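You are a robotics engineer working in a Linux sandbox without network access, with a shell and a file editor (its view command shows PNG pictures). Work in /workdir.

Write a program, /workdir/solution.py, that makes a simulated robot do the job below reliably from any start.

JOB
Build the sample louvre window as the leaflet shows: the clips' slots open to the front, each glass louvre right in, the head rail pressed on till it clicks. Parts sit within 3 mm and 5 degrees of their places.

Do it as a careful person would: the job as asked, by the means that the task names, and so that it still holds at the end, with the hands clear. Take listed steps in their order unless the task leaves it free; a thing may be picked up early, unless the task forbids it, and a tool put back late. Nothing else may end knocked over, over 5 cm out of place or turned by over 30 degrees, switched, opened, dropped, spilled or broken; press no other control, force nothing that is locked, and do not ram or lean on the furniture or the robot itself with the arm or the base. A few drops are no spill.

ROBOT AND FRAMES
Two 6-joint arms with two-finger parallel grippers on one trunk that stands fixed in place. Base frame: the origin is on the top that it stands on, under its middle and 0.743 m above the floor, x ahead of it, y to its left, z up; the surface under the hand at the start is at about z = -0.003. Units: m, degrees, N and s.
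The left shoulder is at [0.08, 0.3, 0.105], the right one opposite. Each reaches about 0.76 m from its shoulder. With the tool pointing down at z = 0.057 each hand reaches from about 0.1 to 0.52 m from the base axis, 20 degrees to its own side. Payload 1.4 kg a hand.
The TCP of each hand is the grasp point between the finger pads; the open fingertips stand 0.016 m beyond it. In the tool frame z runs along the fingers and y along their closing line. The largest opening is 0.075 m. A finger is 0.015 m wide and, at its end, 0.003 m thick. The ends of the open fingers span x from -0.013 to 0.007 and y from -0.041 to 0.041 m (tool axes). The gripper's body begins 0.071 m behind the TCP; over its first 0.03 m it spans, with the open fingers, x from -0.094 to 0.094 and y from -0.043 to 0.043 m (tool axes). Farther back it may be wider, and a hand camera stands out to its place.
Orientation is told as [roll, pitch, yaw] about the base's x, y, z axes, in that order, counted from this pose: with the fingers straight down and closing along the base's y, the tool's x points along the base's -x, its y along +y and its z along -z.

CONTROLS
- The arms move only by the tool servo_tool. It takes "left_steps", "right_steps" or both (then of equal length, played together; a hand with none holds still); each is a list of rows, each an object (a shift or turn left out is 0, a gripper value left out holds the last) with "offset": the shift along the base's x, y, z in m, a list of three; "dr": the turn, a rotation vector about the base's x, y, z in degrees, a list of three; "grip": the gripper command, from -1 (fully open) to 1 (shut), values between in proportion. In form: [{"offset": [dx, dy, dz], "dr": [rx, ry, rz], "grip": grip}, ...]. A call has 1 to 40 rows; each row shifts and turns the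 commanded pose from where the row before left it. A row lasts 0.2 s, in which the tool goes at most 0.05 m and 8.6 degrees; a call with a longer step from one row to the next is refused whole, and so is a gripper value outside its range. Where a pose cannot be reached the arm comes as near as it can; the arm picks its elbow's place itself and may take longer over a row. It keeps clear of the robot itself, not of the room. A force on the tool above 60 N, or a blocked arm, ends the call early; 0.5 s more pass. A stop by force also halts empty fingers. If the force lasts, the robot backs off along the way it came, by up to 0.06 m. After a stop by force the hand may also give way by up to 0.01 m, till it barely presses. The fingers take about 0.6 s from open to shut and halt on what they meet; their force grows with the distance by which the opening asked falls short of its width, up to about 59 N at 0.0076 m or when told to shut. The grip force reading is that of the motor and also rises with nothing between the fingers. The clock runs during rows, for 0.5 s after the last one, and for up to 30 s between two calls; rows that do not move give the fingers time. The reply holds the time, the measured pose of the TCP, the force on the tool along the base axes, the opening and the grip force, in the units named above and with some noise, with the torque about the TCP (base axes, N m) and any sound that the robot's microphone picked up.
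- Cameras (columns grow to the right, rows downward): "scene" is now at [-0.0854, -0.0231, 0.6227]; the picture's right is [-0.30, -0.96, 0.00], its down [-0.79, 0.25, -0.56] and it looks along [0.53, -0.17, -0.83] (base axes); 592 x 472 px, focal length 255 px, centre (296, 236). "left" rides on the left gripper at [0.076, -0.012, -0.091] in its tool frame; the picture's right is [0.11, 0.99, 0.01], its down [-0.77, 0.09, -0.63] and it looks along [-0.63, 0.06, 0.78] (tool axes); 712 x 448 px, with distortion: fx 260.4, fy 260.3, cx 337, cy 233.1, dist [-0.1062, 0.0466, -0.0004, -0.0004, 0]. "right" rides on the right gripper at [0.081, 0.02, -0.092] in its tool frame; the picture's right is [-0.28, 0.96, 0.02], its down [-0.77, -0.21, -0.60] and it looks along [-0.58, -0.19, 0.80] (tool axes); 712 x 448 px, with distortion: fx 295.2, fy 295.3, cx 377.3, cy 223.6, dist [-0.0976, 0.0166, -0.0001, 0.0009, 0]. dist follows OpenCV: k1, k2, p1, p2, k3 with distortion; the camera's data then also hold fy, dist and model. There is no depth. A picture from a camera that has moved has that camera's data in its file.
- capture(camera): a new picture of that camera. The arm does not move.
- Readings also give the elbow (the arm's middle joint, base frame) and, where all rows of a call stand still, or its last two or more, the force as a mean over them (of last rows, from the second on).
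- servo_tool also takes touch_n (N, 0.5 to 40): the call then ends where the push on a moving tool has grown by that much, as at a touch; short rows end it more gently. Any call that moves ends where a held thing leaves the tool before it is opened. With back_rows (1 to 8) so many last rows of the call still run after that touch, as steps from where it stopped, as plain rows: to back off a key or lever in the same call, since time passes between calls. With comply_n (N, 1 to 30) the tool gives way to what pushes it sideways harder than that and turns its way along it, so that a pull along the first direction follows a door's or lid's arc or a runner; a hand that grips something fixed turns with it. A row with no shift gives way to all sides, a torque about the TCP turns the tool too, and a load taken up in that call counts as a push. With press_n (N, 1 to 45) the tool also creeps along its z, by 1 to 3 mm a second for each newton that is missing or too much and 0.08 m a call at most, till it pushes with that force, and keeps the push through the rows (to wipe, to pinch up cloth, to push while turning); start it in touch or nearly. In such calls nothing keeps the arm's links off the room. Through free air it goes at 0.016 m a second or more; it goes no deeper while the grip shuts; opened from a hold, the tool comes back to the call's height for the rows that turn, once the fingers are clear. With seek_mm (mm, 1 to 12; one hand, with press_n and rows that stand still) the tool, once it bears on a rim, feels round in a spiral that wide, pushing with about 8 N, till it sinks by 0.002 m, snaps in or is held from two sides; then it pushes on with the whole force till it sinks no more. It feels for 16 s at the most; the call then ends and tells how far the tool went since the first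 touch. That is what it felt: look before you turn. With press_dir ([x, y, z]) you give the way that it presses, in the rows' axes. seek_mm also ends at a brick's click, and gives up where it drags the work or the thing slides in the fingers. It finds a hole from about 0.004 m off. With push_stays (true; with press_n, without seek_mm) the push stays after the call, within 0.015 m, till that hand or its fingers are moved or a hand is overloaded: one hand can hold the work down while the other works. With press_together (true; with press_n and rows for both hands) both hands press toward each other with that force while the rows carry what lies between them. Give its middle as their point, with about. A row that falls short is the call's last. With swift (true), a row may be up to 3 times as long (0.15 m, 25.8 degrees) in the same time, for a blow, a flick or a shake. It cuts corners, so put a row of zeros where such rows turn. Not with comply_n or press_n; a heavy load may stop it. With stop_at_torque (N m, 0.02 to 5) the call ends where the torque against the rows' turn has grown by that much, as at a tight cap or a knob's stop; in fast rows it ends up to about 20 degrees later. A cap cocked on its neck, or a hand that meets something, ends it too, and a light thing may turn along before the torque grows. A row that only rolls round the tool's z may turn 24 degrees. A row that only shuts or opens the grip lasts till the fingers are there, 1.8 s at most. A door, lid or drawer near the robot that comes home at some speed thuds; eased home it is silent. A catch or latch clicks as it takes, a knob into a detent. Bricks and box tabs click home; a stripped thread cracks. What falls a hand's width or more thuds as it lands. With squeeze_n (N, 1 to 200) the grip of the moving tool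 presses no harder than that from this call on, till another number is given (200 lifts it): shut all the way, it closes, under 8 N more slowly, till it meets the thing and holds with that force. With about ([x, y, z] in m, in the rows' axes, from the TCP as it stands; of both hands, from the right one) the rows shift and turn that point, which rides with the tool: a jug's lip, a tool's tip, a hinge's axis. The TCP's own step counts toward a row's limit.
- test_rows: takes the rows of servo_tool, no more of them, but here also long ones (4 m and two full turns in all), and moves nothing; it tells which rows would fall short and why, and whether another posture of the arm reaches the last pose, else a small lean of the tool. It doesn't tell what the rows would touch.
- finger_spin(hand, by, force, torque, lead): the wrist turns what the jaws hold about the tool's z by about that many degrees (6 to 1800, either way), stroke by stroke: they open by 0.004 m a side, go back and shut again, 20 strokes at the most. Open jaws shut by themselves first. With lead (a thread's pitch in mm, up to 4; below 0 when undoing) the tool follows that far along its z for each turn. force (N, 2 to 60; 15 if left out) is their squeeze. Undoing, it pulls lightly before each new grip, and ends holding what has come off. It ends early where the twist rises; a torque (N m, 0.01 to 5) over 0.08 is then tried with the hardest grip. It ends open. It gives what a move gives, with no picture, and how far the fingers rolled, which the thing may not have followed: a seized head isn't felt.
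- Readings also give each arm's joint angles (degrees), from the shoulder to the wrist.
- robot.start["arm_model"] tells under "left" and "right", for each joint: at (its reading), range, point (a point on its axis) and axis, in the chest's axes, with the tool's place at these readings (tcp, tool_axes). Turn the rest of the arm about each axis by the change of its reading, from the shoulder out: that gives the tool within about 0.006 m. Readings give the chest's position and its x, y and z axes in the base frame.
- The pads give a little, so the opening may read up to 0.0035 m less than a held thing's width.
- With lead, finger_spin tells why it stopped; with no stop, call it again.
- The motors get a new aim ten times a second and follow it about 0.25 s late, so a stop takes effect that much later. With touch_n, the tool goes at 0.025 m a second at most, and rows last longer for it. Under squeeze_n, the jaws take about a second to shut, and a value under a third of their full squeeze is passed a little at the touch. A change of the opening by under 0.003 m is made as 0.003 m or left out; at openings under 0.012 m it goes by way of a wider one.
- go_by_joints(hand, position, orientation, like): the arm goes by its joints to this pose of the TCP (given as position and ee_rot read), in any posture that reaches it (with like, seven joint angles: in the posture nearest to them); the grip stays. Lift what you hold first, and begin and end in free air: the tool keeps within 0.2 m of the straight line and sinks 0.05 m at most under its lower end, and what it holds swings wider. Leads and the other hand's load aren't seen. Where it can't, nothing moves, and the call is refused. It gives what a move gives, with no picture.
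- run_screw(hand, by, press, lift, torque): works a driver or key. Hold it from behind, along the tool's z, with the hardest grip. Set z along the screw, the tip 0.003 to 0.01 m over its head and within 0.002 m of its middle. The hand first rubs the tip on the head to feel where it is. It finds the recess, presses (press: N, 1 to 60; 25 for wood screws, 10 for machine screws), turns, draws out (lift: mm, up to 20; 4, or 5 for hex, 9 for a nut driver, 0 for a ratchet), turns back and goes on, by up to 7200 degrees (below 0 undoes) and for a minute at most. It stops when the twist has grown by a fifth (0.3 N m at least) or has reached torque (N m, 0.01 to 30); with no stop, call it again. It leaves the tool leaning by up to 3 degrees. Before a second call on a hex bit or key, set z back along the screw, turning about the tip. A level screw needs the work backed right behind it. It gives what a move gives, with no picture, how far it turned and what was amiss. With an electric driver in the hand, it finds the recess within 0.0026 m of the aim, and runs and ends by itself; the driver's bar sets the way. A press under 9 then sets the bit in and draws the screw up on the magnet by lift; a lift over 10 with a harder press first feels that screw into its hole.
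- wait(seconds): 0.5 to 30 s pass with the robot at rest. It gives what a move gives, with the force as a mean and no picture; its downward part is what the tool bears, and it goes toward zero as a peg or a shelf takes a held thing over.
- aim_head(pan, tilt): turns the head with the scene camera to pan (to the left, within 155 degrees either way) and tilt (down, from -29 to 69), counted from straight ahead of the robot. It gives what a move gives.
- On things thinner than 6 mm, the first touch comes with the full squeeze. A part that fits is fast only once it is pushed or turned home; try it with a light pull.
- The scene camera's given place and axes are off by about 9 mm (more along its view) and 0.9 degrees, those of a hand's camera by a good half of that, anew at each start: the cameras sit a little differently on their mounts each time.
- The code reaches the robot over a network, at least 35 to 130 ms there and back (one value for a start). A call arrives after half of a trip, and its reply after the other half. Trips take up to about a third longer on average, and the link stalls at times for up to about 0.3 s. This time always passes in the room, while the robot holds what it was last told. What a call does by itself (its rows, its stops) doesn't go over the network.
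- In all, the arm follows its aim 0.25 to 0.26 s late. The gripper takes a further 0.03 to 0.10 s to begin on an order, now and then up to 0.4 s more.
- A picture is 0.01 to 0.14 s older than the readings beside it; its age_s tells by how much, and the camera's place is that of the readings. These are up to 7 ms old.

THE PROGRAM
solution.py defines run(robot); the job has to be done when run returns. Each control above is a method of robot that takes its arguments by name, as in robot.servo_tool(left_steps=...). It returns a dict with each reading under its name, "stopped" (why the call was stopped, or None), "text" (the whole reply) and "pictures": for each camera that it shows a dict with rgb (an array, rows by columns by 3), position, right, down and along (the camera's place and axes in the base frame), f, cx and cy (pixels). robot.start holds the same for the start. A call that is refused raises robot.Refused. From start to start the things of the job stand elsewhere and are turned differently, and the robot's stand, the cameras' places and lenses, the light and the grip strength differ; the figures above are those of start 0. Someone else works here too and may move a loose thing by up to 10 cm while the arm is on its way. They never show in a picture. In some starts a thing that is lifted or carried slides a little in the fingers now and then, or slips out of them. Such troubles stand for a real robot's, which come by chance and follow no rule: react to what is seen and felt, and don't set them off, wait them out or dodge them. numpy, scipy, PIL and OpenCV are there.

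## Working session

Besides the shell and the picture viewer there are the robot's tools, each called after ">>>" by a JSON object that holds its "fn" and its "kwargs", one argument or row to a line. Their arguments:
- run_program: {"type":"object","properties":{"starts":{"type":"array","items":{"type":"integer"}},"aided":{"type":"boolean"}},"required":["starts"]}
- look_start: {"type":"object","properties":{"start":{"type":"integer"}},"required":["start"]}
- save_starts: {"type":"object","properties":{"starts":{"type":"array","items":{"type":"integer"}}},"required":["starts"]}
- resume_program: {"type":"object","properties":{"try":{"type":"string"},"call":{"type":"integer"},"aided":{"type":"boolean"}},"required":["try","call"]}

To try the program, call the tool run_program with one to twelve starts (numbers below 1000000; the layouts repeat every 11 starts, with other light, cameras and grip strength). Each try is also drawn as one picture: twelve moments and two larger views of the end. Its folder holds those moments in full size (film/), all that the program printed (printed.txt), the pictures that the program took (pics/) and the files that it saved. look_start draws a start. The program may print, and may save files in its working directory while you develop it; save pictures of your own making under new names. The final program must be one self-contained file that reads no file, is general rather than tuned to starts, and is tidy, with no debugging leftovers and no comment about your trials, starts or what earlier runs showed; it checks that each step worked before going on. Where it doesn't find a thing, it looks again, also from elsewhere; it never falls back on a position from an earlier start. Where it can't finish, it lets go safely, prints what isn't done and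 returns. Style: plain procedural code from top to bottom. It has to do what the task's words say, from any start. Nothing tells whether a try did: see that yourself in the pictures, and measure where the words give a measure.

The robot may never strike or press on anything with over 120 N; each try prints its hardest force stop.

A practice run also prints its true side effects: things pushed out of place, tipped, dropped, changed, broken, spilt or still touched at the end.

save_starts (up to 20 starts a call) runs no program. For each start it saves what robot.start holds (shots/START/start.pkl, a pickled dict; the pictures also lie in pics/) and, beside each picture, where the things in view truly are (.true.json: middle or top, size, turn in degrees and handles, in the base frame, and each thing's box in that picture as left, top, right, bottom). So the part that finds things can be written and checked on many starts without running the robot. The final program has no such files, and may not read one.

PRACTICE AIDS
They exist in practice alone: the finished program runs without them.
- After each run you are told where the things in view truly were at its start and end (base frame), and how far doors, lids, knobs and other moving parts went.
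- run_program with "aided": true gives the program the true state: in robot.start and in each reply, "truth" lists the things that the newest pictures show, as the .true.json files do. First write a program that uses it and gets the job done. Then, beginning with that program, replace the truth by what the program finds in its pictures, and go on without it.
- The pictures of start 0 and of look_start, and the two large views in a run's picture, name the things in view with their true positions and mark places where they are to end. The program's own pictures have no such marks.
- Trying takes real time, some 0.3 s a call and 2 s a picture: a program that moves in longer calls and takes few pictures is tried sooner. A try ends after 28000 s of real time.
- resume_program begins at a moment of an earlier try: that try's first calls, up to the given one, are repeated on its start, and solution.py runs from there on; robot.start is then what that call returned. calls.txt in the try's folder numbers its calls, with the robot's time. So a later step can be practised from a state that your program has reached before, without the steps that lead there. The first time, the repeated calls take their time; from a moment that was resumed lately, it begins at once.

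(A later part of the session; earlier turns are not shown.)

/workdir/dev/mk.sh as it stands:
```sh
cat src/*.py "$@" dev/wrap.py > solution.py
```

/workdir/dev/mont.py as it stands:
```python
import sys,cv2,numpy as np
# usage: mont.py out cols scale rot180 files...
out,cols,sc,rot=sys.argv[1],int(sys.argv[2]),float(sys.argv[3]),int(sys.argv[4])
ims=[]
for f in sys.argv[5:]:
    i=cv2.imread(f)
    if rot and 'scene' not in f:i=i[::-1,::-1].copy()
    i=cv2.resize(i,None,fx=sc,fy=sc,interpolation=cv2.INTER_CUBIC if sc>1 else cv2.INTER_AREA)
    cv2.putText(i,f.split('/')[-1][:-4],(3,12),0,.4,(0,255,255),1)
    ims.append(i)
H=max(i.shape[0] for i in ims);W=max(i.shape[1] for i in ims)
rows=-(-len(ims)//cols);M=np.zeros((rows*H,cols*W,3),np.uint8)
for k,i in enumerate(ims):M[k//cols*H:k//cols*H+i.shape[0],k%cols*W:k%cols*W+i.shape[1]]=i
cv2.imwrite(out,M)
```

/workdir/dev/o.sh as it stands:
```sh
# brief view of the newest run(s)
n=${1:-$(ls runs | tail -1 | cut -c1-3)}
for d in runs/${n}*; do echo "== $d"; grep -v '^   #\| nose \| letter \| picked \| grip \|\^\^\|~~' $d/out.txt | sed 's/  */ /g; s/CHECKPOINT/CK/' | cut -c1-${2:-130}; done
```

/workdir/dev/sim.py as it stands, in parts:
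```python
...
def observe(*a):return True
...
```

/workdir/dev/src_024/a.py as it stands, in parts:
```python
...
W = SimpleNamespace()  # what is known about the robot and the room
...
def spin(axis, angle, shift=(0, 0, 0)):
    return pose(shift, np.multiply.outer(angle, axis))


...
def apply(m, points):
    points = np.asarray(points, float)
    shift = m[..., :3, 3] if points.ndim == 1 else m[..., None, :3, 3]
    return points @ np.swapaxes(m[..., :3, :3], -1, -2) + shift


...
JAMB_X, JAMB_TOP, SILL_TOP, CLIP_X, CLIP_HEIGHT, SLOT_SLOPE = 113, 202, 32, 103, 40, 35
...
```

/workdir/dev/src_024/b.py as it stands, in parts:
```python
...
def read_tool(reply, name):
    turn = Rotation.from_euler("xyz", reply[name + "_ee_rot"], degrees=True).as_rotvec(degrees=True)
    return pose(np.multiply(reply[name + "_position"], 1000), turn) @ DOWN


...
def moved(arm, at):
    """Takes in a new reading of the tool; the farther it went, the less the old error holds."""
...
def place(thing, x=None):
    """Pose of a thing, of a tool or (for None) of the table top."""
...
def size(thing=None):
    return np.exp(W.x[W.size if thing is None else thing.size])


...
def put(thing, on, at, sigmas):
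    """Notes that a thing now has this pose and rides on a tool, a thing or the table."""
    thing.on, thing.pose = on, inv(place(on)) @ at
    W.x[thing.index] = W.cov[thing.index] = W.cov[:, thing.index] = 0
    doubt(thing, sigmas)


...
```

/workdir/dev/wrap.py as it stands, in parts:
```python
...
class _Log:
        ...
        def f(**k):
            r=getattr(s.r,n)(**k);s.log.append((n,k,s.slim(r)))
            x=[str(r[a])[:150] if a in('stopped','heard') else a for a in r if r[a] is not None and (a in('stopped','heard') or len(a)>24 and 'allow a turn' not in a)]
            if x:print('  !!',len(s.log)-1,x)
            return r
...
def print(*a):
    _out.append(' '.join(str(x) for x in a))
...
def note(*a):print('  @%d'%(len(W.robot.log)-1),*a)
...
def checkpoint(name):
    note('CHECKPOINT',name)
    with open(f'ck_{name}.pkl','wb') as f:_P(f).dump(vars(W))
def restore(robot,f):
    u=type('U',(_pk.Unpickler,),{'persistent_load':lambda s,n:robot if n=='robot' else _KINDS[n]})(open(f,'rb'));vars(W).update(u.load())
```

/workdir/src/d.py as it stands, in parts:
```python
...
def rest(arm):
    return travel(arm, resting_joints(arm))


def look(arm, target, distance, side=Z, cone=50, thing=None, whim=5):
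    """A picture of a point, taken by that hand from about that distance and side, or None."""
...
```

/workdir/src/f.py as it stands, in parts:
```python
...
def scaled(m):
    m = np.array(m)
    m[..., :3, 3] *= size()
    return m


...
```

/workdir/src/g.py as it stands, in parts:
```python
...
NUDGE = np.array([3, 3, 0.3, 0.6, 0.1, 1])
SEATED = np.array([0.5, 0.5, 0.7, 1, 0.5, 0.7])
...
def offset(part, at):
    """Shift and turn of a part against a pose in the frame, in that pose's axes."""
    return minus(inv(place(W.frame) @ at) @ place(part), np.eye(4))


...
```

>>> {"fn": "run_program", "kwargs": {
  "starts": [45,47,48,53]
}}

```text
start 45: the program ran to its end; ended at 2260 s after 1026 calls; force stops 0; side effects: lv head on the floor; picture: runs/028_start45/film.png
truly, at the start (base frame, m): louvre frame middle [0.349, -0.213, 0.093], turned 141.0 degrees; left blade clip middle [0.62, -0.27, 0.017], turned 45.0 degrees; right blade clip middle [0.699, -0.33, 0.017], turned -64.0 degrees; glass louvre middle [0.239, 0.205, 0.039], turned 141.0 degrees; left blade clip middle [0.352, 0.044, 0.017], turned -70.0 degrees; right blade clip middle [0.211, 0.011, 0.017], turned 125.0 degrees; glass louvre middle [0.217, 0.177, 0.039], turned 141.0 degrees; left blade clip middle [0.541, -0.288, 0.017], turned -176.0 degrees; right blade clip middle [0.205, -0.112, 0.017], turned 156.0 degrees; glass louvre middle [0.195, 0.15, 0.039], turned 141.0 degrees; left blade clip middle [0.105, -0.019, 0.017], turned 157.0 degrees; right blade clip middle [0.627, -0.396, 0.017], turned 139.0 degrees; glass louvre middle [0.173, 0.122, 0.039], turned 141.0 degrees; head rail middle [0.737, -0.149, 0.01], turned -73.0 degrees; blade stand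 middle [0.206, 0.163, 0.011], turned 141.0 degrees; leaflet middle [0.493, -0.552, 0.142], turned 141.0 degrees
truly, at the end (base frame, m): louvre frame middle [0.386, -0.171, 0.093], turned -159.0 degrees; left blade clip middle [0.476, -0.136, 0.158], turned -159.0 degrees; right blade clip middle [0.297, -0.205, 0.158], turned -157.0 degrees; glass louvre middle [0.383, -0.157, 0.089], turned -159.0 degrees; right blade clip middle [0.297, -0.205, 0.121], turned -159.0 degrees; glass louvre middle [0.382, -0.158, 0.052], turned -159.0 degrees; right blade clip middle [0.297, -0.206, 0.084], turned -159.0 degrees; glass louvre middle [0.381, -0.158, 0.126], turned -159.0 degrees; left blade clip middle [0.475, -0.136, 0.121], turned -159.0 degrees; right blade clip middle [0.297, -0.206, 0.047], turned -159.0 degrees; glass louvre middle [0.382, -0.157, 0.163], turned -159.0 degrees; blade stand middle [0.206, 0.163, 0.011], turned 141.0 degrees; leaflet middle [0.493, -0.558, 0.142], turned 142.0 degrees

start 47: the program ran to its end; ended at 1127 s after 594 calls; force stops 0; side effects: none; picture: runs/028_start47/film.png
truly, at the start (base frame, m): louvre frame middle [0.484, -0.154, 0.101], turned 48.0 degrees; left blade clip middle [0.679, -0.245, 0.013], turned 29.0 degrees; right blade clip middle [0.696, -0.39, 0.013], turned 84.0 degrees; glass louvre middle [0.367, 0.176, 0.038], turned 149.0 degrees; left blade clip middle [0.363, -0.044, 0.013], turned -173.0 degrees; right blade clip middle [0.603, -0.192, 0.013], turned -36.0 degrees; glass louvre middle [0.346, 0.141, 0.038], turned 149.0 degrees; left blade clip middle [0.115, -0.09, 0.013], turned 148.0 degrees; right blade clip middle [0.225, -0.051, 0.013], turned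 123.0 degrees; glass louvre middle [0.324, 0.106, 0.038], turned 149.0 degrees; left blade clip middle [0.166, 0.038, 0.013], turned 21.0 degrees; right blade clip middle [0.567, -0.297, 0.013], turned 10.0 degrees; glass louvre middle [0.303, 0.071, 0.038], turned 149.0 degrees; head rail middle [0.743, -0.197, 0.006], turned 145.0 degrees; blade stand middle [0.335, 0.123, 0.006], turned 149.0 degrees; leaflet middle [0.531, -0.508, 0.116], turned 156.0 degrees
truly, at the end (base frame, m): louvre frame middle [0.389, -0.171, 0.101], turned -168.0 degrees; left blade clip middle [0.499, -0.148, 0.177], turned -168.0 degrees; right blade clip middle [0.28, -0.193, 0.177], turned -166.0 degrees; glass louvre middle [0.386, -0.155, 0.054], turned -168.0 degrees; right blade clip middle [0.28, -0.194, 0.134], turned -168.0 degrees; glass louvre middle [0.387, -0.155, 0.097], turned -168.0 degrees; right blade clip middle [0.28, -0.194, 0.048], turned -168.0 degrees; glass louvre middle [0.387, -0.155, 0.14], turned -168.0 degrees; right blade clip middle [0.28, -0.194, 0.091], turned -168.0 degrees; glass louvre middle [0.387, -0.154, 0.183], turned -168.0 degrees; head rail middle [0.743, -0.197, 0.006], turned 145.0 degrees; blade stand middle [0.335, 0.123, 0.006], turned 149.0 degrees; leaflet middle [0.531, -0.508, 0.116], turned 156.0 degrees

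start 48: the program ran to its end; ended at 1197 s after 682 calls; force stops 0; side effects: none; picture: runs/028_start48/film.png
truly, at the start (base frame, m): louvre frame middle [0.426, -0.136, 0.106], turned -148.0 degrees; left blade clip middle [0.116, -0.092, 0.02], turned -83.0 degrees; right blade clip middle [0.424, -0.289, 0.02], turned 97.0 degrees; glass louvre middle [0.33, 0.216, 0.045], turned 124.0 degrees; left blade clip middle [0.198, 0.036, 0.02], turned -73.0 degrees; right blade clip middle [0.489, -0.412, 0.02], turned -38.0 degrees; glass louvre middle [0.297, 0.193, 0.045], turned 124.0 degrees; left blade clip middle [0.238, -0.051, 0.02], turned -46.0 degrees; right blade clip middle [0.584, -0.377, 0.02], turned -58.0 degrees; glass louvre middle [0.264, 0.17, 0.045], turned 124.0 degrees; left blade clip middle [0.366, -0.002, 0.02], turned 127.0 degrees; right blade clip middle [0.544, -0.475, 0.02], turned -73.0 degrees; glass louvre middle [0.23, 0.147, 0.045], turned 124.0 degrees; head rail middle [0.661, -0.315, 0.012], turned 97.0 degrees; blade stand middle [0.28, 0.181, 0.013], turned 124.0 degrees; leaflet middle [0.378, -0.553, 0.131], turned 125.0 degrees
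truly, at the end (base frame, m): louvre frame middle [0.369, -0.133, 0.106], turned -150.0 degrees; left blade clip middle [0.464, -0.078, 0.096], turned -150.0 degrees; right blade clip middle [0.275, -0.188, 0.054], turned -150.0 degrees; glass louvre middle [0.363, -0.119, 0.06], turned -150.0 degrees; left blade clip middle [0.465, -0.078, 0.054], turned -150.0 degrees; right blade clip middle [0.275, -0.188, 0.096], turned -150.0 degrees; glass louvre middle [0.362, -0.119, 0.102], turned -150.0 degrees; left blade clip middle [0.465, -0.078, 0.139], turned -150.0 degrees; right blade clip middle [0.275, -0.188, 0.181], turned -150.0 degrees; glass louvre middle [0.363, -0.119, 0.145], turned -150.0 degrees; left blade clip middle [0.465, -0.078, 0.181], turned -150.0 degrees; right blade clip middle [0.274, -0.188, 0.139], turned -150.0 degrees; glass louvre middle [0.362, -0.12, 0.187], turned -150.0 degrees; head rail middle [0.37, -0.133, 0.218], turned -150.0 degrees; blade stand middle [0.28, 0.181, 0.013], turned 124.0 degrees; leaflet middle [0.378, -0.553, 0.131], turned 125.0 degrees

start 53: the program ran to its end; ended at 1004 s after 504 calls; force stops 0; side effects: none; picture: runs/028_start53/film.png
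truly, at the start (base frame, m): louvre frame middle [0.399, -0.141, 0.087], turned 71.0 degrees; left blade clip middle [0.586, -0.157, 0.012], turned 168.0 degrees; right blade clip middle [0.209, -0.006, 0.012], turned 146.0 degrees; glass louvre middle [0.274, 0.23, 0.034], turned 144.0 degrees; left blade clip middle [0.149, 0.048, 0.012], turned 148.0 degrees; right blade clip middle [0.772, -0.285, 0.012], turned 159.0 degrees; glass louvre middle [0.253, 0.201, 0.034], turned 144.0 degrees; left blade clip middle [0.224, -0.122, 0.012], turned 132.0 degrees; right blade clip middle [0.672, -0.31, 0.012], turned 130.0 degrees; glass louvre middle [0.232, 0.173, 0.034], turned 144.0 degrees; left blade clip middle [0.325, -0.032, 0.012], turned 135.0 degrees; right blade clip middle [0.556, -0.361, 0.012], turned 145.0 degrees; glass louvre middle [0.212, 0.144, 0.034], turned 144.0 degrees; head rail middle [0.711, -0.089, 0.006], turned 158.0 degrees; leaflet middle [0.453, -0.487, 0.123], turned 143.0 degrees; blade stand middle [0.243, 0.187, 0.006], turned 144.0 degrees
truly, at the end (base frame, m): louvre frame middle [0.345, -0.099, 0.087], turned 35.0 degrees; right blade clip middle [0.268, -0.154, 0.079], turned -146.0 degrees; glass louvre middle [0.274, 0.23, 0.034], turned 144.0 degrees; left blade clip middle [0.424, -0.044, 0.115], turned -144.0 degrees; right blade clip middle [0.772, -0.285, 0.012], turned 159.0 degrees; glass louvre middle [0.338, -0.088, 0.121], turned 35.0 degrees; left blade clip middle [0.148, -0.251, 0.012], turned 137.0 degrees; right blade clip middle [0.268, -0.154, 0.115], turned -146.0 degrees; glass louvre middle [0.338, -0.088, 0.047], turned 35.0 degrees; glass louvre middle [0.338, -0.088, 0.084], turned 35.0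 degrees; head rail middle [0.711, -0.089, 0.006], turned 158.0 degrees; blade stand middle [0.243, 0.187, 0.006], turned 144.0 degrees; leaflet middle [0.475, -0.53, 0.123], turned 143.0 degrees
```

```bash
cd /workdir; sh dev/o.sh 028 110 | grep -v ' CK \| seated '
```

```text
== runs/028_start45
 @22 leaflet 0.44 [ 573.2 -470.71 142.87 1.06]
 @55 way [ 383.57 -142.19] 141.75801382825642 -154.0 0
 @55 drag [ 0 0 0 0 8 25 0 25 0 18 0 10 1 25 0 25 0 0 0 0 10 3 0 0 0 25 0 15 0 25 0 25 0 0 0 0 12 0 0 0 0 25 0
 0 25 0 17 0 0 0 20]
 @62 dragged [ -6.56 -12.81 1.16 -3.74 0.72 -4.62]
 @65 dragged [ 1.87 -14.56 -0.25 -1. 0.18 2.83]
 @68 dragged [ 4.54 -25.71 -0.15 0.01 -0.01 -4.2 ]
 @89 proud left clip [ -0.12 0.57 -14.54 -0.65 -0.86 -0.47]
 @115 proud right clip [-0.42 -0.78 -5.23 0.14 -0.58 -0.13]
 @143 proud louvre [ 2.08 0.35 -4.76 -0.14 0.79 -0.28]
 @146 proud louvre [-0.51 0.19 0.29 0.35 -0.39 -0.02]
 @175 proud left clip [-0.15 0.48 -9.92 -0.65 0.19 -0.04]
 @201 proud right clip [-0.41 0.25 -6.52 -0.16 -0.22 0.31]
 @227 proud louvre [ 1.89 0.29 -9.58 -0.37 0.69 -0.45]
 @230 proud louvre [-1.02 0.2 0.77 0.01 -0.64 -0.38]
 @233 proud louvre [-0.93 0.76 -0.06 -0.05 -0.26 0.1 ]
 @238 shift left clip 147 right [106.62 -18.87 19.89] [320. -20.] -140.0
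 @274 proud left clip [ -0.11 0.63 -14.75 -0.91 -0.76 0.51]
 @279 shift right clip 98 right [213.19 11.9 20.14] [260. -20.] 40.0
 @316 proud right clip [ 0.64 0.52 -5.22 0.1 2.59 -0.5 ]
 !! 318 ['right hand out of reach, approached as far as the arm can']
 @345 proud louvre [10.17 6.66 5. 2.94 -1.83 -0.97]
 @359 proud louvre [ 4.94 13.98 -0.38 4.2 0.26 -0.42]
 @374 proud louvre [ 11.06 -10.12 -5.07 0.44 -1.21 -0.59]
 @388 proud louvre [ 1.85 -1.69 -5.83 1.27 0.67 0.01]
 @391 proud louvre [ 0.38 -0.78 -0.5 0.78 -0.18 -0.35]
 @396 shift left clip 129 right [ 623.26 -267.43 20.35] [ 480. -280.] 180.0
 @435 proud left clip [-0.85 0.16 -4.8 -1.09 0.14 0.6 ]
 @440 shift right clip 123 right [ 702.24 -326.42 20.3 ] [ 480. -280.] 100.0
 @481 proud right clip [-0.31 0.1 -9.95 0.1 -0.68 0.28]
 @511 proud louvre [ 2.14 0.05 -8.7 -0.48 0.52 -0.32]
 @514 proud louvre [-0.54 -0.63 -0.39 0.06 -0.6 -0.29]
 @519 rake head rail False [ 739.67 -145.5 13.17] 14 [-97.14 3.49 24.04] [ 6.76 70.25 30.34 26.39 85.47 -63.01
 !! 523 ['the right forearm leant on something, up to 16 N']
 !! 524 ['the right forearm leant on something, up to 4 N']
 !! 525 ['the right forearm leant on something, up to 5 N']
 @529 search head rail [ 625.53 -171.49 13.18]
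 @530 cands [0.6]
 @530 found [ 711.86 -143.02 13.29] [-132.53 -121.8 -0.02]
 @530 rake head rail False [ 711.86 -143.02 13.29] 14 [-97.57 -0.57 -21.61] [ 7.74 64.54 32.48 45.22 86.6 -63.
 @540 search head rail [ 585.68 -167.75 13.26]
 @541 cands []
 @542 cands []
 @544 cands [0.6 0.52 0.42]
 @544 found [ 557.92 -201.25 13.1 ] [ 0. -0. 51.14]
 @547 search head rail [ 557.92 -201.25 13.1 ]
 @548 cands []
 @549 cands []
 @551 cands [0.73 0.5 0.57 0.4 ]
 @551 found [ 569.63 -198.65 17.96] [83.79 38.8 38.81]
 @551 rake head rail False [ 569.63 -198.65 17.96] 14 [-95.12 30.79 4.34] [ 2.97 29.38 84.81 43.12 86.95 -6.89
 @561 search head rail [ 454.87 -221.46 17.86]
 @562 cands []
 @563 cands []
 @565 cands []
 @568 cands []
 @570 cands []
 @573 cands []
 @576 cands []
 @578 cands [0.52]
 @580 cands []
 @582 cands []
 @584 cands []
 @586 cands []
 @588 cands []
 @590 cands []
 @592 cands []
 @594 cands []
 @596 cands []
 @599 cands []
 @601 cands []
 @603 cands [0.55]
 @605 cands []
 @607 cands []
 @609 cands []
Trying again: the head rail is not to be found
 @616 rake head rail False [ 454.87 -221.46 17.87] 14 [-95.12 30.91 4.35] [ 0.03 5.07 116.91 35.94 85.97 -10.0
 @619 search head rail [ 454.87 -221.46 17.87]
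 @620 cands []
 @621 cands []
 @623 cands [0.58 0.48 0.34 0.35 0.3 0.32 0.3 0.29]
 @626 cands []
 @628 cands []
 @631 cands []
 @634 cands [0.84 0.71 0.45 0.37 0.85 0.54]
 @634 found [ 556.93 -211.25 13.26] [-161.96 -78.53 0. ]
 @634 rake head rail False [ 556.93 -211.25 13.26] 11 [-95.24 1.9 -23.38] [ 0.95 27.41 89.86 40.04 86.64 -7.84
 @637 search head rail [ 556.93 -211.25 13.26]
 @638 cands []
 @639 cands []
 @641 cands [0.51 0.5 0.39]
 @643 cands [0.76 0.64]
 @643 found [ 562.71 -205.92 13.14] [ 0.02 -0. 51.65]
 @646 search head rail [ 562.71 -205.92 13.14]
 @647 cands []
 @648 cands []
 @650 cands [0.51 0.53]
 @652 cands [0.64 0.54 0.48]
 @652 found [ 563.19 -204.31 13.2 ] [ 0.01 0. 51.84]
Trying again: can't get hold of a head rail
 @769 shift head rail 92 right [ 557.65 -182.43 12.74] [400. 60.] 40.0
 @772 search head rail [ 557.65 -182.43 12.74]
 @773 cands []
 @774 cands []
 @776 cands [0.57 0.44 0.51 0.48]
 @778 cands []
 @781 cands []
 @783 cands [0.68]
 @783 found [ 544.76 -199.01 18.02] [83.5 39.64 39.65]
 @783 rake head rail False [ 544.76 -199.01 18.02] 14 [-95.18 30.8 4.37] [ 2.83 24.51 92.17 40.77 86.77 -7.53]
 @793 search head rail [ 437.16 -215.86 17.83]
 @794 cands []
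 @795 cands []
 @797 cands []
 @800 cands []
 @802 cands []
 @804 cands []
 @807 cands [0.61 0.51 0.27]
 @807 found [ 526.35 -207.82 13.2 ] [ 0. -0. 52.51]
 @810 search head rail [ 526.35 -207.82 13.2 ]
 @811 cands []
 @812 cands []
 @814 cands [0.56 0.47 0.26 0.25 0.27 0.32 0.19]
 @816 cands []
 @819 cands []
 @821 cands [0.37 0.41 0.59 0.47]
 @821 found [ 523.54 -207.66 13.07] [-161.18 -80.13 -0. ]
 @821 rake head rail False [ 523.54 -207.66 13.07] 14 [-95.25 1.91 -23.38] [ 1.41 21.24 99.37 37.15 86.64 -8.3
 @824 search head rail [ 523.54 -207.66 13.07]
 @825 cands []
 @826 cands []
 @828 cands [0.58 0.63]
 @828 found [ 526.86 -193.24 17.99] [-83.01 -41.14 41.14]
 @828 rake head rail False [ 526.86 -193.24 17.99] 14 [-95.19 -30.79 0.71] [ 3.49 21.24 96.76 39.64 86.63 -8.1
 @831 search head rail [ 526.86 -193.24 17.99]
 @832 cands []
 @833 cands []
 @835 cands []
 @838 cands []
 @840 cands []
 @842 cands []
 @844 cands [0.54]
 @847 cands []
 @850 cands [0.59 0.54 0.34]
 @850 found [ 525.39 -206.12 13.14] [ 0.02 0.01 53.21]
 @850 shift head rail 92 right [ 525.39 -206.12 13.14] [380. 40.] 40.0
 @853 search head rail [ 525.39 -206.12 13.14]
 @854 cands []
 @855 cands []
 @857 cands [0.52 0.44 0.38 0.44 0.55 0.52]
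 @859 cands [0.55 0.39 0.34]
 @862 cands []
 @864 cands [0.43]
 @866 cands [0.55 0.61]
 @866 found [ 530.79 -205.42 18.06] [-82.99 -41.21 41.21]
 @866 rake head rail False [ 530.79 -205.42 18.06] 14 [-95.24 -30.79 0.65] [ 1.89 21.89 95.69 40.1 86.49 -8.27
 @869 search head rail [ 530.79 -205.42 18.06]
 @870 cands []
 @871 cands []
 @873 cands [0.53]
 @876 cands []
 @878 cands []
 @880 cands []
 @882 cands []
 @884 cands [0.74 0.68 0.34]
 @884 found [ 525.78 -205.66 13.16] [ 0.02 0.01 53.3 ]
 @884 shift head rail 92 right [ 525.78 -205.66 13.16] [380. 40.] 40.0
 @887 search head rail [ 525.78 -205.66 13.16]
 @888 cands []
 @889 cands []
 @891 cands []
 @893 cands []
 @896 cands []
 @898 cands [0.71 0.57 0.42]
 @898 found [ 520.44 -211.97 13.14] [ 0.01 0.01 53.08]
 @901 search head rail [ 520.44 -211.97 13.14]
 @902 cands []
 @903 cands []
 @905 cands [0.81 0.78 0.86]
 @905 found [ 580.29 -194.54 18.05] [-81.18 -46.12 46.11]
 @905 rake head rail False [ 580.29 -194.54 18.05] 12 [-95.46 -30.8 0.42] [ 2.17 35.13 76.05 46.49 86.67 -8.16
 @915 search head rail [ 471.05 -202.26 17.91]
 @916 cands []
 @917 cands [0.68 0.59 0. 0.83 0.68]
 @917 found [ 568.32 -193.81 13.15] [168.75 62.61 -0.01]
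Trying again: can't get hold of a head rail
 @924 rake head rail False [ 567.46 -194.12 13.16] 14 [-94.88 1.39 -23.37] [ 5.39 27.36 90.18 40. 87.69 -5.45]
 @934 search head rail [ 453.36 -217.49 13.21]
 @935 cands []
 @936 cands [0.67 0.5 ]
 @936 found [ 395.42 -255. 13.14] [-174.33 -44.77 -0.07]
 @936 rake head rail False [ 395.42 -255. 13.14] 6 [-94.7 1.03 -23.55] [ -1.6 -12.35 135.5 34.69 86.86 -7.74]
 @946 search head rail [ 368.21 -290.84 13.06]
 @947 cands []
 @948 cands [0.38 0.26 0.65 0.56]
 @948 found [ 362.43 -322.63 13.13] [-176.22 -36.62 -0.06]
 @948 rake head rail False [ 362.43 -322.63 13.13] 14 [-94.85 1.33 -23.53] [-12.3 -21.36 142.26 37.01 87.16 -3
 @958 search head rail [ 256.81 -373.07 13.09]
 @959 cands []
 @960 cands [0.57]
 @962 cands []
 @964 cands [0.59 0.61 0.65 0.62]
 @964 found [ 200.6 -455.07 13.13] [-179.69 -10.38 -0. ]
 @964 rake head rail False [ 200.6 -455.07 13.13] 11 [-95.73 2.33 -23.38] [-75.85 -33.18 148.04 45.55 81.41 -5
 !! 972 ['thud, thud']
 @974 search head rail [ 110.49 -450.42 13.09]
 @975 cands []
 @976 cands []
 @978 cands []
 @980 cands []
 @983 cands []
 @985 cands []
 @987 cands []
 @989 cands []
 @991 cands []
 @993 cands []
 @995 cands []
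 @998 cands []
 @1000 cands []
 @1002 cands []
 @1004 cands []
 @1006 cands []
 @1008 cands []
 @1010 cands []
 @1012 cands []
 @1014 cands []
 @1016 cands []
 @1018 cands []
 @1020 cands []
 @1022 cands []
 @1024 cands []
The window is not finished: the head rail is not to be found. Not fitted: head rail.
cpu 430 real 2853 calls 1027
== runs/028_start47
 @20 leaflet 0.42 [ 547.38 -439.46 155.92 0.92]
 @47 way [ 373.85 -198.02] 47.80378213102286 -162.0 1
 @47 shift left clip 98 right [350.71 -49.58 17.94] [120. 140.] -80.00000000000003
 @62 drag [ 0 0 0 0 0 0 0 0 4 0 0 12 0 0 0 0 0 0 1 0 0 0 0 0 5 0 0 18 0 0 0 0 0 0 1 0 0 0 0 0 6 0 0 20 0 0 0 0
 5 0 0 21 11 0 0 0]
 @70 dragged [ 8.86 -6.67 -3.83 -1.11 0.05 -3.89]
 @73 dragged [ 3.4 5.31 1.49 2.03 0.48 -0.28]
 @76 dragged [ 8.84 32.01 -0.08 -0.02 0.02 -4.26]
 @76 drag [0 0 0 0 0 0 0 0 0 0 0 0 0 5 0 3 0 0 0 0 0 0 0 0 0 5 0 0 0 5 0 3 0 0 0 0 1 0 0 0 0 5 0 0 0 5 0 3 0 0
 @84 dragged [ 4.45 0.31 -0.97 -0.02 -0.45 -5.96]
 @87 dragged [ 6.56 -2.79 0.01 -0.77 -1.62 -1.27]
 @90 dragged [ 3.97 23.23 -0.42 -0. -0.01 -6.31]
 @113 proud left clip [ 0.3 0.81 -11.1 -0.32 -0.26 -0.76]
 @118 shift right clip 123 right [213.01 -56.76 17.96] [260. -40.] 59.99999999999999
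 @154 proud right clip [ 0.4 -0.24 -7.36 -0.44 -2.6 1.59]
 !! 156 ['thud']
 @184 proud louvre [ 0.86 0.34 -9.18 -0.29 0.72 0.16]
 @187 proud louvre [-0.07 0.45 0.04 0.15 -0.7 0.1 ]
 @192 shift left clip 129 right [102.42 -94.22 17.8 ] [260. -40.] -140.0
 @229 proud left clip [-0.32 0.45 -9.71 -0.34 -0.24 -0. ]
 @234 shift right clip 135 right [ 552.99 -302.44 17.96] [ 480. -300.] 0.0
 @237 search right clip [ 552.99 -302.44 17.96]
 @238 cands []
 @239 cands [0.74 0.43 0.28 0.43 0.23]
 @239 found [ 562.59 -297.81 17.94] [ 0. 0. 168.46]
 @239 shift right clip 135 right [ 562.59 -297.81 17.94] [ 480. -300.] 0.0
 @277 proud right clip [ 0.22 -0.04 -6.75 0.84 0.26 -0.08]
 @306 proud louvre [ 1.1 0.37 -8.32 -0.11 0.3 -0.17]
 @309 proud louvre [-1.38 -0.13 0.07 -0. -0.08 -0.08]
 @314 shift left clip 111 right [154.98 33.58 17.68] [140. 60.] -100.0
 @353 proud left clip [ 0.06 0.77 -11.26 0.24 -0.83 0.24]
 @358 shift right clip 141 right [ 589.31 -198.12 17.7 ] [ 480. -300.] 100.0
 @361 search right clip [ 589.31 -198.12 17.7 ]
 @362 cands [0.39]
 @363 cands []
 !! 364 ['right hand out of reach, approached as far as the arm can']
 @367 cands [0.71 0.4 0.4 0.36 0.27 0.33]
 @367 found [ 591.58 -196.53 17.64] [ -0. -0.01 139.35]
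 @367 shift right clip 141 right [ 591.58 -196.53 17.64] [ 480. -300.] 100.0
 @404 proud right clip [-0.35 -0.69 -5.64 1.16 -1.07 -0.76]
 @432 proud louvre [ 2.46 0.58 -10.67 -0.42 -0.02 -0.39]
 @435 proud louvre [-0.2 0.9 0.24 -0.05 -0.22 0.01]
 @440 shift left clip 117 right [ 664.41 -250.45 17.64] [ 480. -300.] 0.0
 @456 shift left clip 117 right [ 482.54 -302.51 17.55] [ 480. -300.] 180.0
 @494 proud left clip [ -0.4 0.59 -10.61 -0.74 -0.37 0.05]
 @499 shift right clip 147 right [ 680.42 -394.78 17.48] [ 480. -300.] -100.0
 @515 shift right clip 147 right [ 479.57 -300.51 17.52] [ 480. -300.] 0.0
 @552 proud right clip [-0. 0.39 -6.57 0.15 -0.11 0.33]
 @580 proud louvre [ 1.67 0.62 -8.41 -0.24 0.58 -0.3 ]
 @583 proud louvre [-0.82 -1.57 0.03 -0.34 -0.37 -0.26]
The window is not finished: the louvre is not seen in its seat. Not fitted: head rail.
cpu 134 real 1517 calls 595
== runs/028_start48
 @20 leaflet 0.39 [ 462.89 -499.09 126.09 0.98]
 @44 way [ 345.79 -135. ] -148.38227315499213 -149.99999999999997 0
 @44 drag [ 0 0 0 0 0 0 0 0 0 0 0 0 0 25 0 0 0 0 0 0 0 0 0 0 0 0 0 0 0 25 0 0 0 0 0 0 0 0 0 0 0 25 0 0 0 25 0 
 0 25 0 0 0 25 0 0]
 @51 dragged [28.82 0.01 6.05 -0.21 -6.72 -1.06]
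 @54 dragged [21.09 -0.34 -0.02 -0.24 -0.17 0.19]
 @57 dragged [21.15 -0.82 -0.01 -0. -0.01 0.02]
 @79 proud left clip [ 0.47 0.77 -9.84 -0.3 0.12 -0.16]
 @107 proud right clip [-0.14 -0.42 -5.23 0.11 -0.27 -0.06]
 !! 109 ['thud']
 @137 proud louvre [ 1.85 0.02 -6.98 -0.07 0.71 -0.31]
 @140 proud louvre [-0.48 0.63 0.38 0.07 -0.07 -0.27]
 @145 shift left clip 141 right [119.48 -92.45 22.4 ] [160. 40.] -100.0
 @184 proud left clip [ 0.07 0.87 -9.93 -0.28 -0.24 -0.11]
 @189 shift right clip 135 right [ 491.82 -413.08 22.11] [ 460. -340.] -80.00000000000003
 @227 proud right clip [-0.74 -0.93 -8.83 0.41 -0.25 -0.24]
 @254 proud louvre [ 1.84 -0.2 -7.25 0.05 0.51 -0.19]
 @257 proud louvre [-0.01 0.89 -0.36 -0.31 -0.22 -0.26]
 @262 shift left clip 98 right [241.06 -52.06 22.27] [240. -20.] -120.00000000000001
 @301 proud left clip [ 0.34 0.85 -8.99 -0.28 -0.33 -0.16]
 @306 shift right clip 123 right [ 546.09 -476.23 22.18] [ 460. -340.] -80.00000000000003
 @344 proud right clip [-0.17 -0.45 -9.16 0.53 -0.24 0.16]
 @372 proud louvre [ 2.5 -0.55 -4.55 0.77 0.73 -0.4 ]
 @375 proud louvre [-0.67 -0.4 -0.44 0.09 -0.24 -0.4 ]
 @380 shift left clip 104 right [369.13 -2.77 22.08] [260. -20.] -140.0
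 @420 proud left clip [ 0.01 1.17 -9.47 -0.71 0.19 0.13]
 @425 shift right clip 129 right [ 585.78 -379.23 21.94] [ 460. -340.] -19.999999999999993
 @428 search right clip [ 585.78 -379.23 21.94]
 @429 cands [0.34 0.41 0.31 0.49 0.39 0.37 0.46 0.47]
 @430 cands []
 @432 cands [0.75 0.49 0.53 0.32 0.32]
 @432 found [ 585.4 -378.23 22.07] [ -0.01 0.01 122.13]
 @432 shift right clip 129 right [ 585.4 -378.23 22.07] [ 460. -340.] 0.0
 @471 proud right clip [-0.09 -0.64 -7.51 -0.02 -0.56 0.34]
 @499 proud louvre [ 1. 1.23 -6.89 1.55 -1.54 0.91]
 @502 proud louvre [-0.4 0.5 0.36 -1.36 1.15 -0.48]
 @505 proud louvre [ 0.38 0.13 -1.06 -1.07 0.64 -0.42]
 @510 rake head rail False [ 663.29 -317.31 14.32] 14 [111.17 -0.73 29.56] [ 7.29 55.49 46.73 47.93 96.05 65.9
 @520 search head rail [ 560.55 -372.9 14.32]
 @521 cands []
 @522 cands []
 @524 cands [0.75 0.48 0.34 0.3 0.37 0.47 0.45]
 @524 found [ 564.14 -381.09 14.49] [ -0.02 0. 133.02]
 @547 proud head rail [ 0.59 -1.13 -4.37 0.16 -1.32 0.17]
 @556 pressed 9 [-1.4 -0.1 22.3]
 @588 pressed 24 [-12. -7. 34.1]
 @616 pressed 22 [-17.8 -8.8 44.3]
 @647 pressed 24 [-2.6 -2.1 15.9]
 @678 pressed 24 [-13.1 -6.7 34.5]
The window is not finished: the head rail does not click. Not fitted: see before.
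cpu 111 real 2120 calls 683
== runs/028_start53
 @20 leaflet 0.44 [ 498.05 -411.64 144.5 0.95]
 @58 way [ 383.57 -142.19] 70.6799799788632 -154.0 1
 @58 shift left clip 98 right [317.06 -31.73 13.94] [360. 80.] -120.00000000000001
 @73 drag [ 5 0 0 1 0 0 0 0 5 0 0 13 0 0 0 0 0 5 0 0 0 0 0 0 5 0 0 18 10 0 0 24 0 5 0 0 0 0 1 0 4 0 0 20 9 0 0
 0 0 0 20 9 0 0 22]
 @81 dragged [-30.09 -24.04 5.18 -6.38 6.97 -7.11]
 @84 dragged [-10.44 2.19 -9.85 1.4 0.77 0.94]
 @87 search frame [ 371.18 -133.97 88.97]
 @88 cands []
 @89 cands []
 @91 cands []
 @93 cands []
 @96 cands [0.7 0.72]
 @96 found [ 417.05 -253.12 89.01] [-0.01 0. 21.79]
 @96 dragged [ 33.17 -111.03 0.12 0. -0.01 -178.57]
 @96 drag [0 0 0 0 0 0 0 0 0 0 0 0 0 0 0 0 0 0 0 0 0 0 0 0 0 0 0 0 0 0 0 0 0 0 0 0 0 0 0 0 0 0 0 0 0 0 0 0 0 0
 @96 drag [0 0 0 0 0 0 0 0 0 0 0 0 0 0 0 0 0 0 0 0 0 0 0 0 0 0 0 0 0 0 0 0 0 0 0 0 0 0 0 0 0 0 0 0 0 0 0 0 0 0
 @96 drag [0 0 0 0 0 0 0 0 0 0 0 0 0 0 0 0 0 0 0 0 0 0 0 0 0 0 0 0 0 0 0 0 0 0 0 0 0 0 0 0 0 0 0 0 0 0 0 0 0 0
Trying again: the frame can't be turned toward the hands
 @103 way [ 371.77 -120. ] 21.764401072727996 -149.99999999999994 0
 @103 drag [12 0 9 5 0 0 0 0 11 0 0 3 0 0 0 0 0 0 4 0 0 0 0 0 11 0 0 2 15 0 0 0 0 0 3 0 0 0 0 0 11 0 0 2 15 0 
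 10 0 0 1 14 0 0 0]
 @110 dragged [-0.4 -2.94 0.38 -1.46 0.75 2.69]
 @113 dragged [-5.74 -2.42 0.37 -0.5 1.12 0.87]
 @116 dragged [-12.14 -3.8 0.09 0.01 -0.01 1.79]
 @116 drag [ 0 0 0 0 0 0 0 0 0 2 3 0 1 0 11 0 1 0 0 0 0 2 0 0 0 11 6 0 1 0 11 0 2 0 0 0 0 1 0 0 0 11 7 0 1 0 1
 0 11 8 0 0 0 9 0]
 @124 dragged [-33.08 1.31 9.91 2.24 6.7 5.86]
 @127 dragged [-31.05 8.2 1.93 1.76 0.9 -2.86]
 @130 dragged [-41.71 25.67 0.16 -0.01 -0. 0.38]
 @130 way [331.86 -87.6 ] -149.61794042470103 -142.00000000000003 1
 @130 shift left clip 117 left [ 215.94 -121.36 14.64] [280. 20.] 180.0
 @133 search left clip [ 215.94 -121.36 14.64]
 @134 cands [0. 0. 0.61 0. 0.59 0. 0.34 0.33]
 @137 cands [0.45 0.42 0.24 0.38]
 @139 cands [0.4 0.38 0.46 0.35]
 @142 cands [0.82 0.41 0.45 0.36 0. 0.53 0.51 0. 0.41 0.32]
 @144 found [ 140.26 -251.69 15.09] [ -0.01 -0.01 137.18]
 @145 drag [ 0 0 0 0 0 25 25 25 0 0 0 0 0 25 0 25 0 0 0 0 0 0 25 25 0 25 0 0 0 25 0 10 0 0 0 0 0 0 18 0 0 25 0
 0 25 0 0 0 25 0 0]
 @153 dragged [-0.56 -3.4 0.98 -1. -0.04 -2.91]
 @155 dragged [ 0.58 -4.67 0.96 -1.24 -0.03 -2.28]
 @158 dragged [ 5.47 -9.68 0.28 0.01 -0.02 -2.67]
 @180 proud left clip [ 0.67 0.78 -9.88 -0.4 -0.35 0.55]
 @208 proud right clip [-0.7 -0.32 -1.35 0.45 -1.96 -0.14]
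 @236 proud louvre [ 1.45 0.28 -5.79 0.23 -0.08 -0.06]
 @239 proud louvre [ 0.56 0.31 -0.13 -0.11 -0.18 -0.09]
 @267 proud left clip [ 0.76 0.74 -7.39 -0.36 -0.09 -0.26]
 @295 proud right clip [-0.5 -0.3 -9.25 0.58 -0.17 0.11]
 @322 proud louvre [-0.09 -0.72 -4.97 1.47 -0.06 0.53]
 @325 proud louvre [-0.06 -0.63 -1.7 0.06 0.18 0.11]
 @330 shift left clip 147 right [140.23 48.05 15.1 ] [140. 60.] -100.0
 @367 proud left clip [ 1.11 -0.71 6.32 -1.07 2.13 0.71]
 @378 proud left clip [-8.25 2.58 7.09 0.05 3.12 -0.17]
 @390 proud left clip [ 1.18 -0.63 6.2 -1.01 1.72 0.15]
 @403 proud left clip [ 0.62 1.14 -13.83 -0.49 -1.11 -0.18]
 @408 shift right clip 135 right [ 663.8 -308.64 14.82] [ 460. -280.] 0.0
 @446 proud right clip [ 0.36 0.01 -7.9 0.47 -0.34 0.88]
 @473 proud louvre [-0.4 0.62 -4.56 -0.17 0.75 0.05]
 @476 proud louvre [-0.98 -1.05 -1.95 -0.08 0.09 -0.03]
Trying again: can't get hold of a left clip
Trying again: can't get hold of a left clip
Trying again: can't get hold of a left clip
The window is not finished: can't get hold of a left clip. Not fitted: head rail, left clip, right clip, louvr
cpu 136 real 1393 calls 505
```

```bash
cd /workdir && cat > dev/lg.py <<'EOF'
# lg.py run a b : brief log of calls a..b ; pics(run) maps call -> picture file
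import pickle,sys,glob,numpy as np
def load(run):return pickle.load(open(glob.glob(f'/workdir/runs/{run}')[0]+'/log.pkl','rb'))
def pics(run):
    L=load(run);fs=sorted(glob.glob(f'/workdir/runs/{run}/pics/*.png'),key=lambda f:int(f.split('/')[-1].split('_')[0]))
    c=[i for i,l in enumerate(L) if l[0]=='capture'];return dict(zip(c[::-1],fs[::-1]))
if __name__=='__main__':
    L=load(sys.argv[1])
    if sys.argv[2]=='p':
        P=pics(sys.argv[1]);print(*[P[int(i)] for i in sys.argv[3:]]);sys.exit()
    for i in range(int(sys.argv[2]),int(sys.argv[3])+1,int(sys.argv[4]) if len(sys.argv)>4 else 1):
        n,k,r=L[i]
        if n=='capture':print(i,'cap',k['camera'][0]);continue
        a='left' if 'left_steps' in k else 'right'
        print(i,a[0],len(k.get(a+'_steps',[])),*np.round(np.array(r[a+'_position'])*1e3).astype(int),'|',*np.round(r[a+'_ee_rot']).astype(int),'| F',*np.round(r[a+'_force']).astype(int),'w',round(r[a+'_width']*1e3,1),r.get('heard') or '')
EOF
python3 dev/lg.py 028_start48 540 560 2; python3 dev/lg.py 028_start48 564 682 8;  python3 dev/mont.py dev/a.png 2 1 0 $(python3 dev/lg.py 028_start48 p 546 547) $(ls runs/028_start48/film/* | tail -2)
```

```text
540 r 4 362 -134 251 | -5 -42 34 | F 2 1 1 w 37.6 
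542 cap l
544 r 2 365 -136 244 | -1 -43 31 | F 2 1 1 w 37.6 
546 cap r
548 r 2 366 -136 235 | -2 -44 31 | F 1 1 6 w 37.6 
550 r 2 366 -136 234 | -2 -46 31 | F 0 0 7 w 37.6 
552 r 2 366 -136 232 | -2 -47 32 | F -1 0 10 w 37.6 
554 r 2 366 -136 235 | -2 -48 32 | F -2 0 16 w 37.6 
556 r 2 366 -136 237 | -2 -49 32 | F -1 0 22 w 37.6 
558 r 3 368 -136 236 | -2 -44 31 | F -4 -3 0 w 37.6 
560 r 7 355 -144 278 | -2 -44 32 | F -2 0 -2 w 57.8 
564 r 2 362 -136 251 | -2 -23 32 | F 2 2 3 w 12.2 
572 r 2 361 -136 250 | -3 -29 32 | F -2 -2 14 w 12.2 
580 r 2 361 -136 244 | -3 -33 32 | F -7 -4 22 w 12.2 
588 r 2 361 -136 242 | -3 -37 32 | F -12 -7 34 w 12.2 
596 r 2 274 -189 251 | -2 -24 32 | F 1 0 7 w 12.2 
604 r 2 273 -189 246 | -3 -30 32 | F -5 -3 22 w 12.2 
612 r 2 272 -190 243 | -3 -35 32 | F -14 -6 36 w 12.2 
620 r 17 439 -94 303 | -3 -38 32 | F 5 3 6 w 12.2 
628 r 2 444 -86 251 | -3 -35 32 | F -1 -1 8 w 12.2 
636 r 2 444 -86 249 | -3 -39 32 | F -4 -3 15 w 12.2 
644 r 2 446 -84 243 | -3 -43 32 | F -9 -5 19 w 12.2 
652 r 8 361 -140 255 | -2 -23 32 | F -1 0 -2 w 12.2 
660 r 2 361 -139 250 | -2 -28 32 | F -1 -1 12 w 12.2 
668 r 2 362 -138 246 | -3 -32 32 | F -6 -2 20 w 12.2 
676 r 2 361 -139 242 | -3 -36 32 | F -12 -6 32 w 12.2 
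```

View /workdir/dev/a.png

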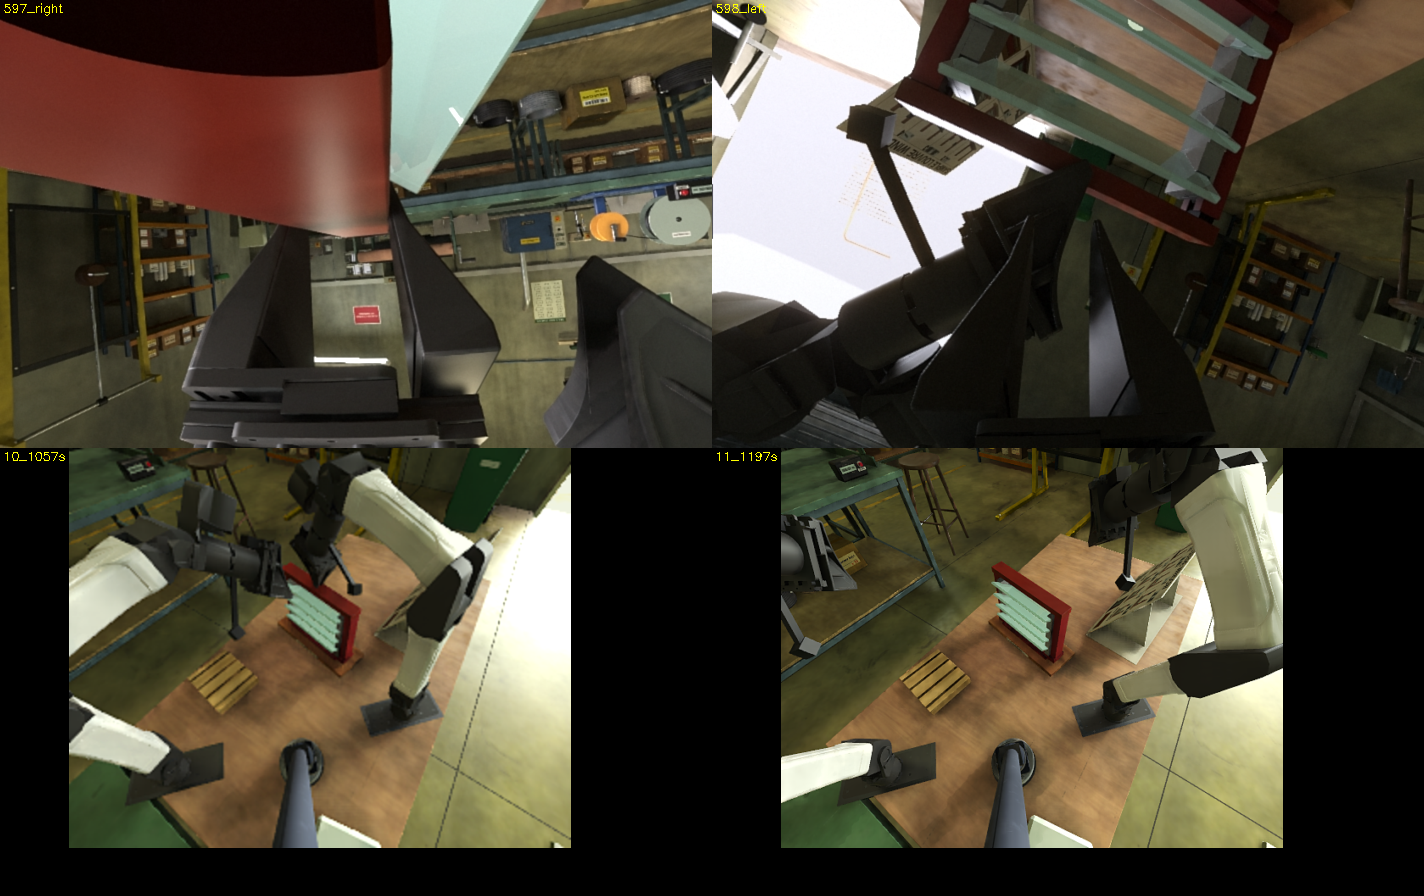

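```bash
cd /workdir && cat >> dev/wrap.py <<'EOF'
def resync():
    for a in W.arms:
        a.command=read_tool(W.robot.start,a.name);moved(a,a.command)
EOF
cat > dev/t5.py <<'EOF'

def run(robot):
    restore(robot,'/workdir/runs/028_start48/ck_G3.pkl');resync()
    seat=scaled(spin(Z, 180, Z * JAMB_TOP))
    put(W.rail, W.frame, place(W.frame) @ seat, 3*SEATED)
    at=place(W.frame)
    for arm,x,side in((W.left,-113,(0,-1,.2)),(W.left,113,(0,-1,.2)),(W.left,0,(0,-1,.2))):
        s=look(arm,apply(at,np.array((x,0,200))*size()),150 if x else 230,at[:3,:3]@side,30,W.frame)
        if s:note(observe(s,W.frame,NUDGE),observe(s,W.rail,3*SEATED),offset(W.rail,seat))
    for t in robot.log[-1][2].get('truth',[]):note(t)
    rest(W.left);checkpoint('a')
EOF
sh dev/mk.sh dev/t5.py
```

```text
(no output)
```

>>> {"fn": "resume_program", "kwargs": {
  "try": "028_start48",
  "call": 682,
  "aided": true
}}

```text
start 48: the program ran to its end; ended at 1199 s after 1 calls; force stops 0; side effects: none; picture: runs/029_start48/film.png
truly, at the start (base frame, m): louvre frame middle [0.426, -0.136, 0.106], turned -148.0 degrees; left blade clip middle [0.116, -0.092, 0.02], turned -83.0 degrees; right blade clip middle [0.424, -0.289, 0.02], turned 97.0 degrees; glass louvre middle [0.33, 0.216, 0.045], turned 124.0 degrees; left blade clip middle [0.198, 0.036, 0.02], turned -73.0 degrees; right blade clip middle [0.489, -0.412, 0.02], turned -38.0 degrees; glass louvre middle [0.297, 0.193, 0.045], turned 124.0 degrees; left blade clip middle [0.238, -0.051, 0.02], turned -46.0 degrees; right blade clip middle [0.584, -0.377, 0.02], turned -58.0 degrees; glass louvre middle [0.264, 0.17, 0.045], turned 124.0 degrees; left blade clip middle [0.366,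 -0.002, 0.02], turned 127.0 degrees; right blade clip middle [0.544, -0.475, 0.02], turned -73.0 degrees; glass louvre middle [0.23, 0.147, 0.045], turned 124.0 degrees; head rail middle [0.661, -0.315, 0.012], turned 97.0 degrees; blade stand middle [0.28, 0.181, 0.013], turned 124.0 degrees; leaflet middle [0.378, -0.553, 0.131], turned 125.0 degrees
truly, at the end (base frame, m): louvre frame middle [0.369, -0.133, 0.106], turned -150.0 degrees; right blade clip middle [0.275, -0.188, 0.054], turned -150.0 degrees; glass louvre middle [0.363, -0.119, 0.06], turned -150.0 degrees; right blade clip middle [0.275, -0.188, 0.096], turned -150.0 degrees; glass louvre middle [0.362, -0.119, 0.102], turned -150.0 degrees; right blade clip middle [0.275, -0.188, 0.181], turned -150.0 degrees; glass louvre middle [0.363, -0.119, 0.145], turned -150.0 degrees; left blade clip middle [0.465, -0.078, 0.181], turned -150.0 degrees; right blade clip middle [0.274, -0.188, 0.139], turned -150.0 degrees; glass louvre middle [0.362, -0.12, 0.187], turned -150.0 degrees; head rail middle [0.37, -0.133, 0.218], turned -150.0 degrees; blade stand middle [0.28, 0.181, 0.013], turned 124.0 degrees; leaflet middle [0.378, -0.553, 0.131], turned 125.0 degrees
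```

```bash
cd /workdir && sh dev/o.sh 029 260 | grep -v "clip\|glass\|leaflet\|stand"; python3 dev/mont.py dev/a.png 2 1 0 $(ls runs/029_start48/pics/*left.png | tail -3)
```

```text
== runs/029_start48
 @0 {'name': 'louvre frame', 'centre': [0.369, -0.133, 0.106], 'size': [0.308, 0.117, 0.215], 'yaw': -150.0, 'tilt': 0, 'foot_top_z': [-0.001, 0.214]}
 @0 {'name': 'head rail', 'centre': [0.37, -0.133, 0.218], 'size': [0.266, 0.038, 0.027], 'yaw': -150.0, 'tilt': 0, 'foot_top_z': [0.205, 0.232]}
 @1 CK a
cpu 1 real 2 calls 2ls: cannot access 'runs/029_start48/pics/*left.png': No such file or directory
Traceback (most recent call last):
  File "/workdir/dev/mont.py", line 11, in <module>
    H=max(i.shape[0] for i in ims);W=max(i.shape[1] for i in ims)
ValueError: max() iterable argument is empty
```

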